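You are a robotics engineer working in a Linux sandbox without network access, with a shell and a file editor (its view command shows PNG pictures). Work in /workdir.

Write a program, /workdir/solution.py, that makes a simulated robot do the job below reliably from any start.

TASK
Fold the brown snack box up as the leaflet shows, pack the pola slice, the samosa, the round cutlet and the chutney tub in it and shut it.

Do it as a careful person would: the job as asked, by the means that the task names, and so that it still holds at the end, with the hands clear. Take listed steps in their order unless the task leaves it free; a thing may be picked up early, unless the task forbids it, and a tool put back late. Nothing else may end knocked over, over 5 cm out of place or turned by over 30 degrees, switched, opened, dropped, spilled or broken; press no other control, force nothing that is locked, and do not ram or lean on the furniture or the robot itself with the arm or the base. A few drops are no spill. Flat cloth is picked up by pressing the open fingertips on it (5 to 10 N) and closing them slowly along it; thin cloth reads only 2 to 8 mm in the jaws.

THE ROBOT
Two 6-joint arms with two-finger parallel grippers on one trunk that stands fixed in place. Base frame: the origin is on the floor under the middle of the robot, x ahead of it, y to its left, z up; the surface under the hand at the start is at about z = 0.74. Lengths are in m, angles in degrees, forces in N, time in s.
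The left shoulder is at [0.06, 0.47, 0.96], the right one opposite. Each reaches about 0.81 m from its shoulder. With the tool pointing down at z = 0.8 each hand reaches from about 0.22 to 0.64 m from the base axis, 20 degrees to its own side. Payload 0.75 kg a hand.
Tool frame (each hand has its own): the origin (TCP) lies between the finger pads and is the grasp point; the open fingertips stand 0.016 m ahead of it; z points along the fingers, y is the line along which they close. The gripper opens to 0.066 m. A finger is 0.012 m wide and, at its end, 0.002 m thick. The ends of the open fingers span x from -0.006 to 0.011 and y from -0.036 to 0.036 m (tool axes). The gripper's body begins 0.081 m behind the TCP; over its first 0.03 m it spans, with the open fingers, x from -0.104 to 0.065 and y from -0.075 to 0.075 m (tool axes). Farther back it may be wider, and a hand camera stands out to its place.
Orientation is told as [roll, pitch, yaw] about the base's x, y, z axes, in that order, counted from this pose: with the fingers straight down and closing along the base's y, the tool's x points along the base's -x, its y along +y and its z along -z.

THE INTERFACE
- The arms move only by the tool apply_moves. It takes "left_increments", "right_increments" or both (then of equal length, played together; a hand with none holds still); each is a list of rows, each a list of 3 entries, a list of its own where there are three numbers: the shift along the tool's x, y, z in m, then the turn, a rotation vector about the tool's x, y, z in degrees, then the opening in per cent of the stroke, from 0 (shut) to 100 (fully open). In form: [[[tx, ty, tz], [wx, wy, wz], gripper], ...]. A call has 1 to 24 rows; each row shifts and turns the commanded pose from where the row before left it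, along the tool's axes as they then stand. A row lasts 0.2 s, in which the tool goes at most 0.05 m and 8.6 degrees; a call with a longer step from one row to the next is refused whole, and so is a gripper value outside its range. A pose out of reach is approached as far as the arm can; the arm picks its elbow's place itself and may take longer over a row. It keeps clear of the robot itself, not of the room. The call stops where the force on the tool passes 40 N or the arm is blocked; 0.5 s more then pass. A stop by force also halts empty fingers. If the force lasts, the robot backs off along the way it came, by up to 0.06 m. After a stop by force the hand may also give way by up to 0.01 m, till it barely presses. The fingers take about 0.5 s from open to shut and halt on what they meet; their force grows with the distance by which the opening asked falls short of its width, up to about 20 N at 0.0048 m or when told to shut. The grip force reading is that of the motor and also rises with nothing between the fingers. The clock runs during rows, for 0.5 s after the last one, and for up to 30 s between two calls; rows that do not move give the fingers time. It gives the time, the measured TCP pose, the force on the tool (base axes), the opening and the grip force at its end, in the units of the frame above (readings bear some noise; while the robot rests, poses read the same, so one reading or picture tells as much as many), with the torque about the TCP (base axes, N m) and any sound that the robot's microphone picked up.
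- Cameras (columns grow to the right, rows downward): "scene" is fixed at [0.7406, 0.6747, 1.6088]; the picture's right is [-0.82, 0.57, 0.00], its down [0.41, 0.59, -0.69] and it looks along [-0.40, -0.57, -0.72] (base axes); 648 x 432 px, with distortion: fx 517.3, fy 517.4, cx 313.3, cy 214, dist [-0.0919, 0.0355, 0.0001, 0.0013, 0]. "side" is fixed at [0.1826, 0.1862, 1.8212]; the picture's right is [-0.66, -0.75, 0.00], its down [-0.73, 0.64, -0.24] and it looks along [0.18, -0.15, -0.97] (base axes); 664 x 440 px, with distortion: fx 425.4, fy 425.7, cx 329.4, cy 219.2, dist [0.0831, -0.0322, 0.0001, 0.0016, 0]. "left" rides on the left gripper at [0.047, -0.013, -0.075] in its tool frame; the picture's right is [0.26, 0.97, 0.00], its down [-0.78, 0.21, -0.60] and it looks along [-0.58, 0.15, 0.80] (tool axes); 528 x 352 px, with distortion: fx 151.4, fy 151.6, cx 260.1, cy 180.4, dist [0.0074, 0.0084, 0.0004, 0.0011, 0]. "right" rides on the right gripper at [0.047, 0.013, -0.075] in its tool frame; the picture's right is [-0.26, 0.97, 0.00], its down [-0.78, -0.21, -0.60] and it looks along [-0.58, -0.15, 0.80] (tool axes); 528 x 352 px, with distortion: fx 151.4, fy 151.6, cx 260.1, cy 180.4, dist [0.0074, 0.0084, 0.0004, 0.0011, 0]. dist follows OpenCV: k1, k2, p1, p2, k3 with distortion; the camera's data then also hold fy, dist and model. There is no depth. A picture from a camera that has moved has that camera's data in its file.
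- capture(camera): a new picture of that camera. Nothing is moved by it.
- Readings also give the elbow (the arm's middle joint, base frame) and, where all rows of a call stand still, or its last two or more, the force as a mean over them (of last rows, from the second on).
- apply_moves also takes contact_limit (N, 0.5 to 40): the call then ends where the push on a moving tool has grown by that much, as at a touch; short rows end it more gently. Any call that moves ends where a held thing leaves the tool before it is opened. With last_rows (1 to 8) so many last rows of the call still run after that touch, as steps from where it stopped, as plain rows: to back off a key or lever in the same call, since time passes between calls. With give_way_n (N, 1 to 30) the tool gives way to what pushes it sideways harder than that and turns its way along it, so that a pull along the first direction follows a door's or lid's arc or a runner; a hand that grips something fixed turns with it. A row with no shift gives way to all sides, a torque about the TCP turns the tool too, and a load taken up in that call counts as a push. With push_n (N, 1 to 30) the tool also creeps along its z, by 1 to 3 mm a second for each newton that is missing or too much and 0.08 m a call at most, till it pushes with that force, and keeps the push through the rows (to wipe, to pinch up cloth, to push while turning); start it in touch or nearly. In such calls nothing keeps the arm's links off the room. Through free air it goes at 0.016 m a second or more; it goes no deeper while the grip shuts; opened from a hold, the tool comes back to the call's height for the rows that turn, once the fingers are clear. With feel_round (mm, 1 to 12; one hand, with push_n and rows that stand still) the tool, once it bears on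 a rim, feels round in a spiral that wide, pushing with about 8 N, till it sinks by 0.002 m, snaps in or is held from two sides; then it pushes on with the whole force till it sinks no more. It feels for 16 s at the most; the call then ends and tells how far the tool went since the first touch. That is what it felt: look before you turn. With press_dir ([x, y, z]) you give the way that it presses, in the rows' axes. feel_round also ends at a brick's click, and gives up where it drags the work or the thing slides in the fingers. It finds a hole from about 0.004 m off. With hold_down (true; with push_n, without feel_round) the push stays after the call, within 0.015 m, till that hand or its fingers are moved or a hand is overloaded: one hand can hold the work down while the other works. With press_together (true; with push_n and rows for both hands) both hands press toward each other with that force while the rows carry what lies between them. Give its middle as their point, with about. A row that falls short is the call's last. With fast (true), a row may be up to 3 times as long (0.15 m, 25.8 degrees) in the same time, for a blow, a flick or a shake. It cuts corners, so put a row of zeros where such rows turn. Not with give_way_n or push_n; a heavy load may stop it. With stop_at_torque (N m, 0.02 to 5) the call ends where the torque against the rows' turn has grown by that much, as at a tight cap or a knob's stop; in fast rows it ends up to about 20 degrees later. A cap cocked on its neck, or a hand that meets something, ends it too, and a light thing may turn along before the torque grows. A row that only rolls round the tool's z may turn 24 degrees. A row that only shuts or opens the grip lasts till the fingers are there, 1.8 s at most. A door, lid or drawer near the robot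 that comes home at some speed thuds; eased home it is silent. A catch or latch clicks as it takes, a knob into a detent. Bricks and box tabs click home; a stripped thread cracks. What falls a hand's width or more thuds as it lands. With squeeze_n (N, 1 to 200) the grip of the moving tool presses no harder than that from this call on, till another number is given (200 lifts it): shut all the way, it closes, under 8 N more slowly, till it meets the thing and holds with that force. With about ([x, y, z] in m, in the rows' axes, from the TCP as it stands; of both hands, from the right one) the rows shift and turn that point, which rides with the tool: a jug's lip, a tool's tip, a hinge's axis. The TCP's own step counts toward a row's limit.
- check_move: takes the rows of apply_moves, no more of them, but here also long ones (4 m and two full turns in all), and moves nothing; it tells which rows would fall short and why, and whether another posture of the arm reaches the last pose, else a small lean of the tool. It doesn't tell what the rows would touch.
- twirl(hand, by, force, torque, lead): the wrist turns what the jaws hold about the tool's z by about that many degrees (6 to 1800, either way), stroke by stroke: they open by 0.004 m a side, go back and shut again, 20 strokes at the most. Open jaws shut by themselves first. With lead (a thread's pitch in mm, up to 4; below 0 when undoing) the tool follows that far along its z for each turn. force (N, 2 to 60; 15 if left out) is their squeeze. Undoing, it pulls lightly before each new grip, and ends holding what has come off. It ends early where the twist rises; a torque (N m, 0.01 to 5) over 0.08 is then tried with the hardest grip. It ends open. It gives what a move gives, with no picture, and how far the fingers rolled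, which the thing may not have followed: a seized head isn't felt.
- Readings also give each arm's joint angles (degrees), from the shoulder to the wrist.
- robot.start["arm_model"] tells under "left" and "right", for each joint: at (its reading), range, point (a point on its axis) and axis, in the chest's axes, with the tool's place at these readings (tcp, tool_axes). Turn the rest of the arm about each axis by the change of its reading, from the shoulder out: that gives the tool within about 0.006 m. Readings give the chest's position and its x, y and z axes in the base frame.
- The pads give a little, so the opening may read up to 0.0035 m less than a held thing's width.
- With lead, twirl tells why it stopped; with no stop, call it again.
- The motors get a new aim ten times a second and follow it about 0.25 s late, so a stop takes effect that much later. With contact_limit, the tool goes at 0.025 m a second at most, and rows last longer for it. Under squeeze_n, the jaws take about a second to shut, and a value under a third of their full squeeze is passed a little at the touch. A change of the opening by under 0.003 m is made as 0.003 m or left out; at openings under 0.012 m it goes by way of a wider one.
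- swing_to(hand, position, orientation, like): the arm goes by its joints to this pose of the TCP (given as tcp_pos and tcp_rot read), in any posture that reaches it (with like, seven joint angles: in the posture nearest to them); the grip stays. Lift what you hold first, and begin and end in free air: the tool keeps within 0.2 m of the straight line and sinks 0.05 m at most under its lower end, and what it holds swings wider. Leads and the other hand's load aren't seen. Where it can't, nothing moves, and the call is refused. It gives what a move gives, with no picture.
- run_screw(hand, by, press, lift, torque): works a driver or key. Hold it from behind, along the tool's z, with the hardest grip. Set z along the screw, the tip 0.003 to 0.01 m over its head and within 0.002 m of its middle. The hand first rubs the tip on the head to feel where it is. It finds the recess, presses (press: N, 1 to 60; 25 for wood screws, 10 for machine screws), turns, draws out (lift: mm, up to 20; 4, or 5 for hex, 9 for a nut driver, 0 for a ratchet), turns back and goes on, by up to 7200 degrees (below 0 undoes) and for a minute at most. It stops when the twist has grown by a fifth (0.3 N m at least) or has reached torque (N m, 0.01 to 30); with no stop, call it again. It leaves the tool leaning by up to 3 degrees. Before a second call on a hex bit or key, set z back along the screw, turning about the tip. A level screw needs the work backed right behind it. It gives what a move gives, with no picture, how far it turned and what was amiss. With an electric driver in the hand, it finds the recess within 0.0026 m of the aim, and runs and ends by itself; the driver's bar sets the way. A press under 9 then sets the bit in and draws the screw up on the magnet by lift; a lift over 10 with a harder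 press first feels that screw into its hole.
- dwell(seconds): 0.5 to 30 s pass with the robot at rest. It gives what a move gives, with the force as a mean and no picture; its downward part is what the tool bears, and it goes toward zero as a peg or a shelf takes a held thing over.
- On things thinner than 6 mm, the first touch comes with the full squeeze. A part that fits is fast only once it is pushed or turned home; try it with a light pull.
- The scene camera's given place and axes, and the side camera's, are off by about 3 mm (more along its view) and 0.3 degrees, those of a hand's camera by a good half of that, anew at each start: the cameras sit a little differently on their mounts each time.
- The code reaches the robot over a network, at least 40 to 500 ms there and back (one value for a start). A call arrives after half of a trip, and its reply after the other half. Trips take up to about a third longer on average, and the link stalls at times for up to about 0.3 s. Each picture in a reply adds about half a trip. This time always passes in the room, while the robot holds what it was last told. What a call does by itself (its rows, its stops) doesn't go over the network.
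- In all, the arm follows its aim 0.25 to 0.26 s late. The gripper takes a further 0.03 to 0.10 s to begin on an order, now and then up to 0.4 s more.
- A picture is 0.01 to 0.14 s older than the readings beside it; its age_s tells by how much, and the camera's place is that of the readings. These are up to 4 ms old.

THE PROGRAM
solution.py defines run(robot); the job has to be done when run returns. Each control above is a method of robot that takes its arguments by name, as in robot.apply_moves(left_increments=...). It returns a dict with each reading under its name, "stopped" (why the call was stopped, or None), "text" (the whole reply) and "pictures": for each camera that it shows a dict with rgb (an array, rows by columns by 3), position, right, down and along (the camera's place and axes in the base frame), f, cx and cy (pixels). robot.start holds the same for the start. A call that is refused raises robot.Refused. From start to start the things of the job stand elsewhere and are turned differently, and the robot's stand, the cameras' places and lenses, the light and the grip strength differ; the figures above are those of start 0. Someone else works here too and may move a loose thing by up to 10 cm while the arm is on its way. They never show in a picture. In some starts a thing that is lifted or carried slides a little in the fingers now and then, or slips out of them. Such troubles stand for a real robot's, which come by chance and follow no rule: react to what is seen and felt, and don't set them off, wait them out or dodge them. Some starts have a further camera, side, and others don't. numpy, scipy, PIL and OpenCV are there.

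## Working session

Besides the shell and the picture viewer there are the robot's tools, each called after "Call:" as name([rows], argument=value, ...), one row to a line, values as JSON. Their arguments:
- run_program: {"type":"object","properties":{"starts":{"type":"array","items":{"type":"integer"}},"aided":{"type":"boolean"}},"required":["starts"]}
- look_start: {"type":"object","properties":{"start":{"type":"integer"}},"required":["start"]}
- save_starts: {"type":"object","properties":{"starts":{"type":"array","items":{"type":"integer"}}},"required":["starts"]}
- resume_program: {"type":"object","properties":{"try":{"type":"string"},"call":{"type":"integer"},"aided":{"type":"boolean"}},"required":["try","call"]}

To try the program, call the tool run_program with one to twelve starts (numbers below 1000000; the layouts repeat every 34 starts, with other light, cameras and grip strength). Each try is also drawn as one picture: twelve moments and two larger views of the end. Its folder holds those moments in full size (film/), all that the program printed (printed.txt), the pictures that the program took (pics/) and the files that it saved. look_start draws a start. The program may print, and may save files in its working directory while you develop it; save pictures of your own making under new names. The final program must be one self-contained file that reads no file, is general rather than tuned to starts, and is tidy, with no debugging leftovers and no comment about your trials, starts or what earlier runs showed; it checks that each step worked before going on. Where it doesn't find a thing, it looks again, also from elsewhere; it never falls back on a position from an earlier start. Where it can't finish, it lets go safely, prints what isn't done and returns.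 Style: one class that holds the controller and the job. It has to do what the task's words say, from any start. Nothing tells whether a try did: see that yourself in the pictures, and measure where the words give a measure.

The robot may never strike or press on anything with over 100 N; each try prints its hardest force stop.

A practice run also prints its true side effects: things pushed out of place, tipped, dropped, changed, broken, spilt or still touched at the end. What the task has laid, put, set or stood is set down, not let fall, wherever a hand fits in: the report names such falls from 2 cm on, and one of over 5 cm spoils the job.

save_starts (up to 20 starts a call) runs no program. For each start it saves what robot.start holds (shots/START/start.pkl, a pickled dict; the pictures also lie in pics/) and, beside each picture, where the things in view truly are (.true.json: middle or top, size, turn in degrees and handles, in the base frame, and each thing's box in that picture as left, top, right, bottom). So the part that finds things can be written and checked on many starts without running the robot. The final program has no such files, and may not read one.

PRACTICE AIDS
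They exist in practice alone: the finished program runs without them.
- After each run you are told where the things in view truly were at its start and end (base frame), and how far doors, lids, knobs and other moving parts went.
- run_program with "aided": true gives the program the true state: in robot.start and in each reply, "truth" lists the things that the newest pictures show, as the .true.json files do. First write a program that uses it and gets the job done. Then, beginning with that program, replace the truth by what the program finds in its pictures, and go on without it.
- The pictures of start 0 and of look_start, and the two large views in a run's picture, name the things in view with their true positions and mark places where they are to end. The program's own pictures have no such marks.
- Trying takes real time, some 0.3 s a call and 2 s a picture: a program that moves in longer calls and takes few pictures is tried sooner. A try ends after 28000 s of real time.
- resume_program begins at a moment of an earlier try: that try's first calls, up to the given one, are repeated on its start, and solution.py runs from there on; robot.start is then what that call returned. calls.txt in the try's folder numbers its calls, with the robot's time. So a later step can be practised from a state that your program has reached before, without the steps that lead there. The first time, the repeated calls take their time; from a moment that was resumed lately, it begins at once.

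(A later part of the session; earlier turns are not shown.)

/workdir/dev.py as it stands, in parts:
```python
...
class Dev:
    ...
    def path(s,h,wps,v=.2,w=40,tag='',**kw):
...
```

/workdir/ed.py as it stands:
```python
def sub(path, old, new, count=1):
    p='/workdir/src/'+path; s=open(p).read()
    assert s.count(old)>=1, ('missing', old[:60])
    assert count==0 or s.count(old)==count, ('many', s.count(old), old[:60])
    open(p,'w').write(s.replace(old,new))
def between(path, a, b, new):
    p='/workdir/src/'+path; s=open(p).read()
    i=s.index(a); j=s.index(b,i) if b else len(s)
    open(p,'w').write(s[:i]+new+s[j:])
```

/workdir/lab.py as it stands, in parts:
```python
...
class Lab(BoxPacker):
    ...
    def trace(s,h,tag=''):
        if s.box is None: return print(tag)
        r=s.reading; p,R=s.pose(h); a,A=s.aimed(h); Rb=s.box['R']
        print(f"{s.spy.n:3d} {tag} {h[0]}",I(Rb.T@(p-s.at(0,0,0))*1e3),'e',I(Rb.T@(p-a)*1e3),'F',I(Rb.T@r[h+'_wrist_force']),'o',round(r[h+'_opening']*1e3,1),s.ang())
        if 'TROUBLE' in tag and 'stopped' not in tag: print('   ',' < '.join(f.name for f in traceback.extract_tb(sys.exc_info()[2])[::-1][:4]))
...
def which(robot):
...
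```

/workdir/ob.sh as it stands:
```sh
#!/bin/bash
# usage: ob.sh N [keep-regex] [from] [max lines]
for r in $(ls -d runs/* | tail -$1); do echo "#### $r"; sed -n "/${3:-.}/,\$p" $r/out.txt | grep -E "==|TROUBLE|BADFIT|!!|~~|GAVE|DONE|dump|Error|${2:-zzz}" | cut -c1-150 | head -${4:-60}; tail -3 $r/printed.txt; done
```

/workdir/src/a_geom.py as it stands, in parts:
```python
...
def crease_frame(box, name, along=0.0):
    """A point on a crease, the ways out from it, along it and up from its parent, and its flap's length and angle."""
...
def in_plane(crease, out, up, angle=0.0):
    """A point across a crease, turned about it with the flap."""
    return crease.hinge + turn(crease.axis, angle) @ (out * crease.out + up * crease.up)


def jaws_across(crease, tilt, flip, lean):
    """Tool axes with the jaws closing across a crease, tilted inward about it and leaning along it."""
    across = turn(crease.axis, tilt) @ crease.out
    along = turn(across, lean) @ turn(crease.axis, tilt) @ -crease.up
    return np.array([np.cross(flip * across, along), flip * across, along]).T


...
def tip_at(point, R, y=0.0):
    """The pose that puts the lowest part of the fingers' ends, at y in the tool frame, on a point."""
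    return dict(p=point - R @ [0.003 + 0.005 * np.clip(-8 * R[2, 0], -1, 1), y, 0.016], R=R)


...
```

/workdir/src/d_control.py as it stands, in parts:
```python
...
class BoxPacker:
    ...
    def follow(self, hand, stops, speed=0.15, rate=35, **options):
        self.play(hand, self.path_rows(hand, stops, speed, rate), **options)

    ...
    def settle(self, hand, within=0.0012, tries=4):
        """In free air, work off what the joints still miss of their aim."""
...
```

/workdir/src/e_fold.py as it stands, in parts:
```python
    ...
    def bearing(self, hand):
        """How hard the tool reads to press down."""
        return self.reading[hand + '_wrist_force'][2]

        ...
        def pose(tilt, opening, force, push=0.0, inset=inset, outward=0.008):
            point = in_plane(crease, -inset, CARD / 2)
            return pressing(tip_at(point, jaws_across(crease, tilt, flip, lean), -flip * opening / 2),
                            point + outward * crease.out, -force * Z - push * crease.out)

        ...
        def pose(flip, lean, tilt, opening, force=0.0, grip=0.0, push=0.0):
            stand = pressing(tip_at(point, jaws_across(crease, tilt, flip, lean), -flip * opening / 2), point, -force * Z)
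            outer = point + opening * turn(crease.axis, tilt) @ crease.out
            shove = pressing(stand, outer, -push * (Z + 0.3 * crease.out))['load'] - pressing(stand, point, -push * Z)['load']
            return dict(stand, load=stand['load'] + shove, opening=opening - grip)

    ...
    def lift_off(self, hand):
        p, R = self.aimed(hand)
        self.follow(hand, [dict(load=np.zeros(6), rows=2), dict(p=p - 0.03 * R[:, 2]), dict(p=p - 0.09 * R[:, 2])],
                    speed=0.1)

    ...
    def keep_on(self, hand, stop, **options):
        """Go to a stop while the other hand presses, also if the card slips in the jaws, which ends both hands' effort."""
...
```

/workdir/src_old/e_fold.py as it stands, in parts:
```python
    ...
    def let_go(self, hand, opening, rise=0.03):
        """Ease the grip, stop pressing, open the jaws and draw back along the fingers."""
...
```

```bash
cd /workdir; cat > /tmp/e.py <<'EOF'
from ed import *
between('e_fold.py','    def click_home(',None,'''    def bear_down(self, hand, most, sink, **options):
        """Press down ever harder till something clicks, the tool sinks by so much or it bears this force."""
        height, force, clicks = self.pose(hand)[0][2], 6.0, self.clicks
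        for _ in range(9):
            self.keep_on(hand, dict(load=np.r_[-force * Z, 0, 0, 0], rows=3), **options)
            self.trace(hand, f'bear {force:.0f} g{self.reading["right_grasp_force"]}')
            if self.clicks > clicks or self.bearing(hand) > most - 2 or self.pose(hand)[0][2] < height - sink:
                break
            force += min(7, most - self.bearing(hand))
        self.keep_on(hand, dict(load=np.zeros(6), rows=2))

    def click_home(self, style):
        """Drag the pinched front wall down with the fingers, then press on its top, till its tabs click."""
        def above(height):
            return dict(tip_at(in_plane(crease, felt - 0.002, height), jaws_across(crease, 0, *style)), opening=0)

        hand, crease = 'right', crease_frame(self.box, 'front')
        for squeeze in getattr(self, 'SQ', (14, 10)):
            if not self.clicks:
                self.bear_down(hand, getattr(self, 'MOST', 25), 0.005, squeeze_n=squeeze)
        p, R = self.pose(hand)
        felt = (p + 0.012 * R[:, 2] - crease.hinge) @ crease.out
        self.let_go(hand, 0.02, 0.06)
        self.trace(hand, 'open')
        if not self.clicks:
            self.follow(hand, [dict(above(0.066), rows=4), above(0.056)], speed=0.06)
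            self.settle(hand, 0.0007)
            self.follow(hand, [above(0.0505)], speed=0.03)
            self.bear_down(hand, 31, 0.007)
            self.lift_off(hand)
        if self.clicks:
            self.box.update(LOCKED)
            self.unsure = {}
''')
EOF
python3 /tmp/e.py; cat > solution.py <<'EOF'
import sys; sys.path.insert(0,'/workdir')
from lab import *
def run(robot):
    s=Lab(robot,*which(robot))
    k=len(glob.glob('/workdir/runs/11*_start17'))
    if k>1: s.SQ=(10,); s.MOST=11
    s.click_home((-1,0)); s.trace('right','end')
EOF
```

```text
(no output)
```

Call:
resume_program(try="runs/109_start17", call=365, aided=true)

```text
start 17: the program ran to its end; ended at 662 s after 7 calls; force stops 0; side effects: snack box is still touched; picture: runs/110_start17/film.png
truly, at the start (base frame, m): brown snack box middle [0.393, 0.122, 0.741], turned 32.0 degrees; pola slice middle [0.539, -0.193, 0.761], turned -101.0 degrees; brown snack box inside top [0.392, 0.124, 0.743], turned 32.0 degrees; samosa middle [0.458, -0.177, 0.759], turned -101.0 degrees; round cutlet middle [0.375, -0.16, 0.759], turned 79.0 degrees; chutney tub middle [0.294, -0.144, 0.761], turned -101.0 degrees; small white board middle [0.416, -0.169, 0.745], turned -101.0 degrees; brown snack box left front ear middle [0.358, -0.05, 0.741], turned to -0.0 degrees (shut 90.0, open 0.0); brown snack box left side middle [0.291, 0.058, 0.741], turned to 0.0 degrees (shut 90.0, open 0.0); brown snack box back wall middle [0.327, 0.229, 0.741], turned to -0.0 degrees (shut 90.0, open 0.0); brown snack box left back ear middle [0.225, 0.165, 0.741], turned to 0.0 degrees (shut 90.0, open 0.0); brown snack box inner wall middle [0.488, -0.031, 0.741],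 turned to 0.0 degrees (shut 90.0, open 0.0); brown snack box wall top middle [0.474, -0.008, 0.741], turned to -0.0 degrees (shut 90.0, open 0.0); brown snack box front wall middle [0.46, 0.015, 0.741], turned to -0.0 degrees (shut 90.0, open 0.0); brown snack box right side middle [0.496, 0.186, 0.741], turned to 0.0 degrees (shut 90.0, open 0.0); brown snack box right back ear middle [0.429, 0.292, 0.741], turned to 0.0 degrees (shut 90.0, open 0.0)
truly, at the end (base frame, m): brown snack box middle [0.373, 0.096, 0.741], turned 0.0 degrees; pola slice middle [0.539, -0.193, 0.761], turned -101.0 degrees; brown snack box inside top [0.373, 0.098, 0.743], turned 0.0 degrees; samosa middle [0.458, -0.178, 0.759], turned -101.0 degrees; round cutlet middle [0.375, -0.161, 0.759], turned 79.0 degrees; chutney tub middle [0.294, -0.145, 0.761], turned -101.0 degrees; brown snack box wall top middle [0.374, -0.002, 0.79], turned to 80.1 degrees (shut 90.0, open 0.0); brown snack box inner wall middle [0.374, 0.002, 0.767], turned to 99.0 degrees (shut 90.0, open 0.0); brown snack box front wall middle [0.374, -0.005, 0.766], turned to 89.5 degrees (shut 90.0, open 0.0); brown snack box back wall middle [0.372, 0.222, 0.741], turned to 0.1 degrees (shut 90.0, open 0.0); brown snack box left back ear middle [0.302, 0.194, 0.766], turned to 89.5 degrees (shut 90.0, open 0.0); brown snack box right back ear middle [0.442, 0.196, 0.766], turned to 87.5 degrees (shut 90.0, open 0.0); brown snack box right front ear middle [0.442, -0.002, 0.766], turned to 89.6 degrees (shut 90.0, open 0.0); brown snack box left front ear middle [0.306, -0.003, 0.766], turned to 89.6 degrees (shut 90.0, open 0.0); brown snack box left side middle [0.276, 0.096, 0.766], turned to 88.7 degrees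 (shut 90.0, open 0.0); brown snack box right side middle [0.47, 0.097, 0.766], turned to 88.7 degrees (shut 90.0, open 0.0)
truly, parts that move: brown snack box left front ear turns from 90 (shut) to 0 (open) degrees: -0 at the start, -0 to 93 on the way, 89.6 at the end; brown snack box left side turns from 90 (shut) to 0 (open) degrees: 0 at the start, 0 to 90.4 on the way, 88.7 at the end; brown snack box back wall turns from 90 (shut) to 0 (open) degrees: -0 at the start, -0 to 0.5 on the way, 0.1 at the end; brown snack box left back ear turns from 90 (shut) to 0 (open) degrees: 0 at the start, 0 to 90.2 on the way, 89.5 at the end; brown snack box inner wall turns from 90 (shut) to 0 (open) degrees: 0 at the start, 0 to 109.1 on the way, 99 at the end; brown snack box wall top turns from 90 (shut) to 0 (open) degrees: -0 at the start, -0.8 to 97.7 on the way, 80.1 at the end; brown snack box front wall turns from 90 (shut) to 0 (open) degrees: -0 at the start, -0.2 to 90.6 on the way, 89.5 at the end; brown snack box right side turns from 90 (shut) to 0 (open) degrees: 0 at the start, 0 to 90.4 on the way, 88.7 at the end
```

Call:
resume_program(try="runs/109_start17", call=365, aided=true)

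```text
start 17: the program ran to its end; ended at 669 s after 14 calls; force stops 0; side effects: snack box is still touched; picture: runs/111_start17/film.png
truly, at the start (base frame, m): brown snack box middle [0.393, 0.122, 0.741], turned 32.0 degrees; pola slice middle [0.539, -0.193, 0.761], turned -101.0 degrees; brown snack box inside top [0.392, 0.124, 0.743], turned 32.0 degrees; samosa middle [0.458, -0.177, 0.759], turned -101.0 degrees; round cutlet middle [0.375, -0.16, 0.759], turned 79.0 degrees; chutney tub middle [0.294, -0.144, 0.761], turned -101.0 degrees; small white board middle [0.416, -0.169, 0.745], turned -101.0 degrees; brown snack box left front ear middle [0.358, -0.05, 0.741], turned to -0.0 degrees (shut 90.0, open 0.0); brown snack box left side middle [0.291, 0.058, 0.741], turned to 0.0 degrees (shut 90.0, open 0.0); brown snack box back wall middle [0.327, 0.229, 0.741], turned to -0.0 degrees (shut 90.0, open 0.0); brown snack box left back ear middle [0.225, 0.165, 0.741], turned to 0.0 degrees (shut 90.0, open 0.0); brown snack box inner wall middle [0.488, -0.031, 0.741], turned to 0.0 degrees (shut 90.0, open 0.0); brown snack box wall top middle [0.474, -0.008, 0.741], turned to -0.0 degrees (shut 90.0, open 0.0); brown snack box front wall middle [0.46, 0.015, 0.741], turned to -0.0 degrees (shut 90.0, open 0.0); brown snack box right side middle [0.496, 0.186, 0.741], turned to 0.0 degrees (shut 90.0, open 0.0); brown snack box right back ear middle [0.429, 0.292, 0.741], turned to 0.0 degrees (shut 90.0, open 0.0)
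truly, at the end (base frame, m): brown snack box middle [0.374, 0.097, 0.741], turned 1.0 degrees; pola slice middle [0.539, -0.193, 0.761], turned -101.0 degrees; brown snack box inside top [0.374, 0.099, 0.743], turned 1.0 degrees; samosa middle [0.458, -0.178, 0.759], turned -101.0 degrees; round cutlet middle [0.375, -0.161, 0.759], turned 79.0 degrees; chutney tub middle [0.294, -0.145, 0.761], turned -101.0 degrees; brown snack box back wall middle [0.372, 0.223, 0.741], turned to 0.1 degrees (shut 90.0, open 0.0); brown snack box left back ear middle [0.303, 0.195, 0.766], turned to 89.5 degrees (shut 90.0, open 0.0); brown snack box right back ear middle [0.443, 0.198, 0.766], turned to 87.5 degrees (shut 90.0, open 0.0); brown snack box left side middle [0.277, 0.096, 0.766], turned to 88.8 degrees (shut 90.0, open 0.0); brown snack box wall top middle [0.375, -0.001, 0.79], turned to 81.8 degrees (shut 90.0, open 0.0); brown snack box right side middle [0.471, 0.099, 0.766], turned to 88.8 degrees (shut 90.0, open 0.0); brown snack box inner wall middle [0.375, 0.003, 0.767], turned to 97.2 degrees (shut 90.0, open 0.0); brown snack box front wall middle [0.375, -0.005, 0.766], turned to 89.5 degrees (shut 90.0, open 0.0); brown snack box lid middle [0.37, 0.343, 0.742], turned to -0.1 degrees (shut 90.0, open 0.0); brown snack box left lid wing middle [0.26, 0.345, 0.742], turned to 0.1 degrees (shut 90.0, open 0.0)
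truly, parts that move: brown snack box left front ear turns from 90 (shut) to 0 (open) degrees: -0 at the start, -0 to -0 on the way, -0 at the end; brown snack box left side turns from 90 (shut) to 0 (open) degrees: 0 at the start, 0 to 88.8 on the way, 88.8 at the end; brown snack box back wall turns from 90 (shut) to 0 (open) degrees: -0 at the start, -0 to 0.1 on the way, 0.1 at the end; brown snack box left back ear turns from 90 (shut) to 0 (open) degrees: 0 at the start, 0 to 89.5 on the way, 89.5 at the end; brown snack box inner wall turns from 90 (shut) to 0 (open) degrees: 0 at the start, 0 to 109.1 on the way, 97.2 at the end; brown snack box wall top turns from 90 (shut) to 0 (open) degrees: -0 at the start, -0 to 81.8 on the way, 81.8 at the end; brown snack box front wall turns from 90 (shut) to 0 (open) degrees: -0 at the start, -0 to 89.9 on the way, 89.5 at the end; brown snack box right side turns from 90 (shut) to 0 (open) degrees: 0 at the start, 0 to 88.8 on the way, 88.8 at the end
```

```bash
cd /workdir; ./ob.sh 2 . | cut -c1-120
```

```text
#### runs/110_start17
366 bear 6 g14.8 r 6,-96,39 e 3,0,9 F 5,7,2 o 8.5 
367 bear 13 g14.3 r 6,-96,39 e 3,0,10 F 0,1,3 o 8.7 
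368 bear 20 g15.1 r 6,-96,39 e 3,0,9 F 5,6,11 o 8.7 
369 bear 27 g14.7 r 6,-96,39 e 3,0,9 F 4,5,14 o 8.8 top=78 inner=103
   ~~ 370 ['heard: click, click']
370 bear 34 g13.1 r 3,-96,28 e 0,0,-2 F 3,7,12 o 9.2 top=80 inner=100 T=374,97,1
372 open r 4,-95,100 e 1,1,10 F 0,0,-2 o 19.7 inner=99 T=373,96,0
372 end r 4,-95,100 e 1,1,10 F 0,0,-2 o 19.7 
#### runs/111_start17
366 bear 6 g11.8 r 6,-96,39 e 3,0,9 F 5,7,2 o 8.8 
367 bear 13 g11.4 r 6,-96,39 e 3,0,9 F 0,1,3 o 8.8 
368 bear 20 g11.8 r 6,-96,39 e 3,0,9 F 4,6,10 o 9.0 top=75 inner=105
370 open r 6,-95,100 e 3,1,10 F -1,0,-2 o 19.7 top=76 inner=102 T=374,97,1
   ~~ 377 ['heard: click, click']
377 bear 6 g26.3 r 2,-94,67 e -1,0,-1 F 3,2,10 o 0.0 top=82 inner=97
379 end r 2,-95,156 e -1,-2,-2 F 1,0,-3 o 0.0 
```

```bash
cd /workdir; wc src/*.py; cat src/e_fold.py
```

```text
   236   1264   9759 src/a_geom.py
   376   2816  21382 src/b_vision.py
   113    773   5568 src/c_arm.py
   434   2909  24948 src/d_control.py
   360   2371  21537 src/e_fold.py
   134    896   8203 src/f_lid.py
   157   1036   8962 src/g_pack.py
   111    417   4409 src/h_job.py
  1921  12482 104768 total
    # ------------------------------------------------------------ folding flaps that lie on the table

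    def bearing(self, hand):
        """How hard the tool reads to press down."""
        return self.reading[hand + '_wrist_force'][2]

    def flap_way(self, name):
        """The place along a crease, the style and the most tilt with which the left hand can rock its flap, or None."""
        back = -np.sign(PANELS[name]['axis'][1]) * (-1 if 'side' in name else 0)
        for most in (42, 37, 32):
            for along in dict.fromkeys((0.0, 0.035 * back, 0.07 * back)):
                crease = crease_frame(self.box, name, along)
                style = crease.hinge[0] > self.table_edge - 0.003 and self.style('left', lambda flip, lean: [
                    tip_at(in_plane(crease, out, up), jaws_across(crease, tilt, flip, lean))
                    for out, up, tilt in ((crease.length - 0.029, 0.06, -3), (crease.length - 0.029, 0, -3),
                                          (0.012, 0.015, most), (-0.003, 0, most))],
                    (0, 10, -10) if along != 0.07 * back else (0, 10, -10, 20, -20, 30, -30))
                if style:
                    return along, style, most
        return None

    def fold_flap(self, name, goal, least, stage):
        """Rock a flap up and curl it over to the goal, until it stays at the least angle."""
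        for count in range(12):
            if count == 0 or self.flap_way(name) is None or (stage == 'blank' and self.box[name] >= 60):
                stage = 'sides' if stage == 'blank' and self.box[name] >= 60 else stage
                self.place_box(stage)
            way = self.flap_way(name)
            if way is None:
                raise Failure(f'the {name} is out of reach')
            crease = crease_frame(self.box, name, way[0])
            out = max(crease.length * np.cos(np.radians(crease.angle)) - 0.029, -0.012)
            self.approach('left', tip_at(in_plane(crease, out, 0.066), jaws_across(crease, 0, *way[1])))
            angle = self.box[name]
            if angle < least:
                self.may_be(name, max(angle - 6, 0), min(angle + 75, 105))
                if angle < 29:
                    self.rock(name, *way, goal, (0, 0.4, -0.3)[count % 3])
                elif self.curl(name, way[0], goal):
                    goal = min(goal + 4, 170)
                self.look('left')
            if self.box[name] >= least:
                return
        raise Failure(f'the {name} does not stay up')

    def unhook(self, pose, tilt, width):
        """Open the jaws about the fingertip that stands on the card, and lift them off."""
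        self.follow('left', [dict(pose(tilt + t * (20 - tilt), width + t * (STROKE - width), 12),
                                  opening=width + t * (STROKE - width)) for t in np.linspace(0, 1, 9)[1:]], squeeze_n=200)
        p, _ = self.aimed('left')
        self.follow('left', [dict(load=np.zeros(6)), dict(p=p + 0.01 * Z), dict(p=p + 0.055 * Z)], speed=0.08)
        self.trace('left', 'off')

    def rock(self, name, along, style, most, goal, nudge):
        """With one finger pressing at the crease, shut the other on the flap's edge and rock both inward.

        A low flap follows by friction, for which the outer finger must reach down to the table and the arm
        pushes inward as well; a higher one slides into the jaws."""
        hand, (flip, lean), crease = 'left', style, crease_frame(self.box, name, along)
        edge = (in_plane(crease, crease.length, -CARD / 2, crease.angle) - crease.hinge) @ crease.out
        press, push, inset, least = (27, 8, 0.004, edge - 0.012) if crease.angle < 12 else (22, 0, 0.002, 0)
        least = max(least, crease.length * np.cos(np.radians(goal)))
        level = nudge - np.degrees(0.0028 / (edge + inset)) if crease.angle < 4 else -3

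        def pose(tilt, opening, force, push=0.0, inset=inset, outward=0.008):
            point = in_plane(crease, -inset, CARD / 2)
            return pressing(tip_at(point, jaws_across(crease, tilt, flip, lean), -flip * opening / 2),
                            point + outward * crease.out, -force * Z - push * crease.out)

        wide = min(STROKE, edge + inset + 0.01)
        start = pose(level, wide, 0, 0, inset + 0.005)
        self.follow(hand, [dict(start, p=start['p'] + 0.006 * Z, opening=wide)], speed=0.08)
        self.settle(hand)
        self.follow(hand, [start, dict(pose(level, wide, 7, 0, inset + 0.005, 0.02), rows=2), dict(opening=edge + inset, rows=3),
                           dict(load=pose(level, edge, press - 7)['load'], rows=3)], speed=0.03)
        self.trace(hand, f'touch {along} {style} {most} {level:.1f}')
        self.give_in(hand)
        force = min(press, press + 27 - self.bearing(hand))
        self.follow(hand, [dict(pose(level, edge + inset, force), rows=2), dict(opening=least, rows=4 if push else 6),
                           dict(load=pose(level, edge, force, push)['load'], rows=2)], squeeze_n=8 if push else 15)
        self.trace(hand, f'pinch {np.degrees(np.arcsin(flip * self.pose(hand)[1][2, 1])):.1f}')
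        width = self.reading[hand + '_opening'] + 0.002
        most = np.clip(goal - max(25, np.degrees(np.arccos(min(1, (width - inset) / crease.length)))), level + 1, most)
        self.follow(hand, [dict(rows=1)] + [pose(tilt, width, force - max(tilt - 15, 0) / 7, push)
                                            for tilt in np.linspace(level, most, 10)[1:]] + [dict(rows=3)], squeeze_n=15)
        self.trace(hand, 'rock')
        self.unhook(pose, most, self.reading[hand + '_opening'] + 0.002)

    def curl(self, name, along, goal):
        """With one finger standing well inside a raised flap, lift and push it over with the other.

        Returns whether the jaws could get as far as the goal from the flap's present angle."""
        hand, crease = 'left', crease_frame(self.box, name, along)

        def pose(flip, lean, tilt, opening, force=0.0, grip=0.0, push=0.0):
            stand = pressing(tip_at(point, jaws_across(crease, tilt, flip, lean), -flip * opening / 2), point, -force * Z)
            outer = point + opening * turn(crease.axis, tilt) @ crease.out
            shove = pressing(stand, outer, -push * (Z + 0.3 * crease.out))['load'] - pressing(stand, point, -push * Z)['load']
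            return dict(stand, load=stand['load'] + shove, opening=opening - grip)

        for most in (33, 28, 23, 18):
            inset, way = curl_plan(crease.length, crease.angle, most, goal)
            point = in_plane(crease, -inset, CARD / 2)
            style = self.style(hand, lambda *style: [pose(*style, way[0, 1], STROKE), pose(*style, *way[len(way) // 2, 1:]),
                                                     pose(*style, *way[-1, 1:])])
            if style:
                break
        else:
            raise Failure(f'the {name} is out of reach')
        start = pose(*style, way[0, 1], STROKE)
        self.travel(hand, start['p'] + 0.006 * Z, start['R'], STROKE, 0.08)
        self.settle(hand)
        self.follow(hand, [start, dict(pose(*style, way[0, 1], STROKE, 16), rows=3)], speed=0.03)
        force = 23 + np.clip(19 - self.bearing(hand), -10, 8)
        self.trace(hand, f'anchor {inset * 1000:.0f} {style} {most} {force:.0f}')
        self.follow(hand, [dict(pose(*style, way[0, 1], STROKE, force), rows=2)])
        for part in np.array_split(way, min(5, len(way))):
            self.follow(hand, [pose(*style, tilt, width, force, np.interp(fold, [50, 90], [0.004, 0.0025]),
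                                    np.interp(fold, [115, 150], [0, 12])) for fold, tilt, width in part],
                        rate=25, squeeze_n=11 if part[-1, 0] < 75 else 16 if part[-1, 0] < 130 else 200)
            force = min(32, force + 0.7 * ((20 if part[-1, 0] < 105 else 22) - self.bearing(hand)))
            self.trace(hand, f'curl {I(part[-1] * [1, 1, 1000])} {force:.0f}')
        self.follow(hand, [dict(rows=14)])
        self.trace(hand, 'dwell')
        self.follow(hand, [dict(load=pose(*style, *way[-1, 1:], 12)['load'], rows=2)])
        self.unhook(lambda *where: pose(*style, *where), *way[-1, 1:])
        return way[-1, 0] > goal - 1

    # ------------------------------------------------------------ ears and front wall

    def turn_ear(self, name, goal):
        """Take an ear by its faces and turn it about its upright crease to this angle and back."""
        hand, side = 'left', PANELS[name]['parent']

        def grip(fold, flip, lean, depth=0.0, force=0.0):
            crease = crease_frame(dict(self.box, **{side: 87}) if self.box[name] < 45 else self.box, name)
            down = -crease.axis * np.sign(crease.axis[2])
            across = turn(crease.axis, fold) @ crease.up
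            along = turn(across, lean) @ down
            R = np.array([np.cross(flip * across, along), flip * across, along]).T
            return pressing(tip_at(in_plane(crease, 0.045, 0, fold) + depth * down, R), crease.hinge, force * down)

        style = self.style(hand, lambda *style: [grip(fold, *style) for fold in np.linspace(self.box[name], goal, 5)],
                           (0, 6, -6, 12, -12))
        if style is None:
            raise Failure(f'the {name} is out of reach')
        self.may_be(name, self.box[name] - 45, self.box[name] + 9)
        self.approach(hand, grip(self.box[name], *style, -0.045), 0.04)
        angle = self.box[name]
        self.may_be(name, angle - 6, 111)
        self.follow(hand, [grip(angle, *style, -0.035), grip(angle, *style), dict(opening=0, rows=4)], speed=0.08,
                    squeeze_n=200)
        self.trace(hand, f'grip {style}')
        if self.reading[hand + '_opening'] > 0.001:
            self.may_be(name, 45, 111)
            self.follow(hand, [grip(fold, *style, 0, 4) for fold in np.linspace(angle, goal, 2 + int((goal - angle) / 8))]
                        + [dict(rows=15)], rate=45)
            self.trace(hand, f'ear {goal:.0f}')
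            self.follow(hand, [grip(fold, *style, 0, 4) for fold in np.linspace(goal, goal * 0.6, 7)[1:]], rate=45)
        self.let_go(hand, 0.03, 0.05)
        self.follow(hand, [dict(opening=STROKE, rows=3)])
        self.look(hand)

    def hold_down(self, hand, y, force):
        """Press on the base with both fingers, leaning away from the other hand, and stay there."""
        def pose(flip, lean, up=0.0):
            return tip_at(self.at(0, y, CARD + up), jaws_across(crease_frame(self.box, 'near side'), 0, flip, lean))

        style = next(style for style in ((1, 32), (1, -32), (-1, 32), (-1, -32))
                     if pose(*style)['R'][2, 0] > 0 and (pose(*style)['R'][1, 2] < 0) == (hand == 'left'))
        self.approach(hand, pose(*style, 0.07), 0.04)
        self.follow(hand, [pose(*style, 0.01)], speed=0.1)
        self.follow(hand, [pose(*style), dict(pressing(pose(*style), self.at(0, y, CARD), -force * Z), rows=3)], speed=0.04)
        self.trace(hand, 'hold')

    def lift_off(self, hand):
        p, R = self.aimed(hand)
        self.follow(hand, [dict(load=np.zeros(6), rows=2), dict(p=p - 0.03 * R[:, 2]), dict(p=p - 0.09 * R[:, 2])],
                    speed=0.1)

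    def lift_front(self):
        """Lift the front wall by the edge of its flange with one fingertip."""
        def stroke(wall, flip, lean, force=0.0, off=0.0, up=0.0):
            crease, inner = crease_frame(self.box, 'front'), self.box['inner'] + 4.5 * force
            R, t = panel_frames(dict(self.box, front=wall, top=2.5 * force, inner=inner))['inner']
            down = -turn(crease.axis, max(70, wall + 2.5 * force + inner)) @ crease.out
            point = (t + R @ [0, -0.2025, -CARD / 2] + np.interp(wall, [30, 72], [reach, 0.022]) * down
                     + off * crease.out + up * Z)
            return dict(pressing(tip_at(point, jaws_across(crease, -20, flip, lean), flip * STROKE / 2), point,
                                 force * turn(crease.axis, 30) @ R[:, 2]), opening=STROKE)

        def way(*style):
            wall = self.box['front']
            return ([stroke(wall, *style, 0, 0.012, up) for up in (0.07, 0.02, 0)]
                    + [stroke(wall, *style), dict(stroke(wall, *style, 1.5), rows=3)]
                    + [stroke(angle, *style, 3.5) for angle in np.linspace(wall, 88, 10)[1:]])

        hand = 'right'
        reach = np.clip(0.0465 * np.sin(np.radians(self.box['front'] + self.box['inner'])) - 0.002, 0.006, 0.014)
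        style = self.style(hand, way)
        if style is None:
            raise Failure('the front wall is out of reach')
        self.approach(hand, way(*style)[0])
        stops = way(*style)
        self.may_be('front', 0, 60, 2)
        self.follow(hand, stops[1:3], speed=0.08)
        self.settle(hand)
        self.trace(hand, f'under {style} {reach * 1000:.0f}')
        self.follow(hand, stops[3:] + [dict(rows=10)], speed=0.06)
        self.trace(hand, 'lifted')
        self.follow(hand, [stroke(70, *style, 1.5), stroke(50, *style), stroke(50, *style, 0, 0.012),
                           stroke(50, *style, 0, 0.012, 0.04)], speed=0.1)
        self.trace(hand, 'off')
        self.look(hand)

    def crease_top(self, depth=0.005, last=(15, 103)):
        """Clamp the flange together with the narrow top of the front wall, and bend the crease below that."""
        def grip(wall, slope, flip, lean, out=0.0, opening=CARD, effort=0.0):
            crease = crease_frame(self.box, 'front')
            hinge, way = in_plane(crease, 0.048, 0, wall), turn(crease.axis, slope) @ crease.out
            pose = tip_at(hinge + out * way, jaws_across(crease, slope - 90, flip, lean), flip * min(opening - CARD, 0.04) / 2)
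            bend = effort * 0.27
            force = (np.clip(0.007 * (wall - start), -0.25, 0.25) - bend) / 0.048 * turn(crease.axis, wall) @ crease.up
            return dict(pose, load=pressing(pose, hinge, force)['load'] + np.r_[0, 0, 0, bend * crease.axis], opening=opening)

        hand, start = 'right', self.box['front']
        slope = start + self.box['inner']
        style = self.style(hand, lambda *style: [grip(start, slope, *style, 0.065), grip(start, slope, *style),
                                                 grip(*last, *style)])
        if style is None:
            raise Failure('the front wall is out of reach')
        self.approach(hand, grip(start, slope, *style, 0.065, STROKE))
        self.unsure['front'] = [dict(front=wall, top=top) for wall in range(15, 61, 3) for top in range(0, 67, 6)]
        self.follow(hand, [grip(start, slope, *style, -depth, STROKE)], speed=0.08)
        self.settle(hand)
        self.trace(hand, f'around {style}')
        self.follow(hand, [grip(start, slope, *style, -depth, opening) for opening in np.linspace(0.043, CARD, 7)]
                    + [dict(opening=0, rows=3)], squeeze_n=200)
        self.trace(hand, 'clamp')
        for part in np.array_split(np.linspace(0, 1, 13)[1:], 6):
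            self.follow(hand, [dict(grip(start + t * t * (last[0] - start), slope + t * (last[1] - slope), *style,
                                         -depth * (1 - t), CARD, min(1, 5 * t)), opening=0) for t in part], speed=0.05)
            self.trace(hand, f'lower {part[-1]:.2f}')
        self.follow(hand, [dict(rows=12)])
        self.trace(hand, 'dwell')
        self.follow(hand, [dict(grip(40, 100, *style), opening=0)], speed=0.05)
        self.let_go(hand, STROKE, 0.065)
        self.trace(hand, 'off')
        self.look(hand)

    def keep_on(self, hand, stop, **options):
        """Go to a stop while the other hand presses, also if the card slips in the jaws, which ends both hands' effort."""
        other = OTHER[hand]
        held = dict(zip('pR', self.aimed(other)), load=self.arms[other].load, rows=2)
        before = [forward(arm, arm.q)[:2] for arm in self.arms.values()]
        try:
            self.follow(hand, [stop], 0.05, **options)
        except Failure:
            if 'left the tool' not in str(self.reading['stopped']):
                raise
            for arm, command in zip(self.arms.values(), before):
                arm.command = command
            self.follow(other, [held])
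            self.keep_on(hand, stop, **options)

    def roll_front(self):
        """Push the front wall up by its flange, fold that over the ears and pinch it to the wall."""
        def on_flange(wall, top, inner):
            R, t = panel_frames(dict(self.box, front=wall, top=top, inner=inner))['inner']
            return t + R @ [0, -0.194, -CARD / 2], R[:, 2]

        def raised(share, flip, lean, off=0.0, up=0.0):
            """The inner fingertip on the flange, this far on the way to the upright wall."""
            crease, box = crease_frame(self.box, 'front'), self.box
            point, normal = on_flange(box['front'] + share * (91 - box['front']), box['top'] + 16 * share,
                                      box['inner'] + 7 * share)
            point = point - off * normal + up * Z
            return dict(pressing(tip_at(point, jaws_across(crease, -26, flip, lean), -flip * STROKE / 2), point,
                                 4.5 * share * turn(crease.axis, -20) @ normal), opening=STROKE, rows=2)

        def rolled(total, flip, lean):
            """The inner fingertip on the flange, folded this far from the upright wall, and the outer one behind that."""
            crease = crease_frame(self.box, 'front')
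            top = np.interp(total, [80, 115, 150, 180], [60, 80, 85, 72])
            inner, normal = on_flange(89, top, total - top)
            span = in_plane(crease, min(0.038, (inner - crease.hinge)[2]), -CARD / 2, 89) - inner
            tilt, opening = np.degrees(np.arctan2(span[2], span @ crease.out)), np.linalg.norm(span)
            pose = tip_at(inner, jaws_across(crease, tilt, flip, lean), -flip * opening / 2)
            prop = max(0, 0.26 - np.cross(inner - crease.hinge, 7 * normal) @ crease.axis) / 0.038
            load = (pressing(pose, inner, 7 * normal)['load']
                    + pressing(pose, in_plane(crease, 0, 0.038), -prop * crease.out)['load'])
            return dict(pose, load=load * np.interp(total, [135, 155], [1, 0]), opening=(opening - 0.002) * (total < 150),
                        rows=2)

        def way(*style):
            bent = min(self.box['top'] + self.box['inner'] + 28, 110)
            return ([raised(0, *style, 0.01, up) for up in (0.03, 0)]
                    + [raised(share, *style) for share in np.linspace(0, 1, 7)]
                    + [rolled(total, *style) for total in np.r_[np.linspace(bent, 146, 8), 160, 172]])

        hand = 'right'
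        style = self.style(hand, way)
        if style is None:
            raise Failure('the front wall is out of reach')
        self.approach(hand, way(*style)[0])
        stops = way(*style)
        self.unsure['front'] = [dict(front=wall, top=48, inner=inner) for wall in range(20, 70, 4)
                                for inner in range(12, 81, 8)]
        self.follow(hand, stops[1:2], speed=0.08)
        self.settle(hand)
        for stop in stops[2:]:
            self.keep_on(hand, stop, squeeze_n=200)
            self.trace(hand, f'roll {stop["opening"] * 1000:.0f}')
        for lift in (0, 7, 13):
            self.keep_on(hand, dict(pressing(stops[-1], stops[-1]['p'], lift * Z), rows=4), squeeze_n=200)
            self.trace(hand, f'lift {lift}')
            if self.reading[hand + '_opening'] < 0.0095:
                break
        self.keep_on(hand, dict(load=np.zeros(6), rows=3))
        self.trace(hand, f'pinched {style}')
        if 0.006 < self.reading[hand + '_opening'] < 0.0105:
            self.dump()
            self.click_home(style)
        self.let_go(hand, STROKE, 0.075)
        self.trace(hand, 'off')
        self.look(hand)

    def bear_down(self, hand, most, sink, **options):
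        """Press down ever harder till something clicks, the tool sinks by so much or it bears this force."""
        height, force, clicks = self.pose(hand)[0][2], 6.0, self.clicks
        for _ in range(9):
            self.keep_on(hand, dict(load=np.r_[-force * Z, 0, 0, 0], rows=3), **options)
            self.trace(hand, f'bear {force:.0f} g{self.reading["right_grasp_force"]}')
            if self.clicks > clicks or self.bearing(hand) > most - 2 or self.pose(hand)[0][2] < height - sink:
                break
            force += min(7, most - self.bearing(hand))
        self.keep_on(hand, dict(load=np.zeros(6), rows=2))

    def click_home(self, style):
        """Drag the pinched front wall down with the fingers, then press on its top, till its tabs click."""
        def above(height):
            return dict(tip_at(in_plane(crease, felt - 0.002, height), jaws_across(crease, 0, *style)), opening=0)

        hand, crease = 'right', crease_frame(self.box, 'front')
        for squeeze in getattr(self, 'SQ', (14, 10)):
            if not self.clicks:
                self.bear_down(hand, getattr(self, 'MOST', 25), 0.005, squeeze_n=squeeze)
        p, R = self.pose(hand)
        felt = (p + 0.012 * R[:, 2] - crease.hinge) @ crease.out
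        self.let_go(hand, 0.02, 0.06)
        self.trace(hand, 'open')
        if not self.clicks:
            self.follow(hand, [dict(above(0.066), rows=4), above(0.056)], speed=0.06)
            self.settle(hand, 0.0007)
            self.follow(hand, [above(0.0505)], speed=0.03)
            self.bear_down(hand, 31, 0.007)
            self.lift_off(hand)
        if self.clicks:
            self.box.update(LOCKED)
            self.unsure = {}
```

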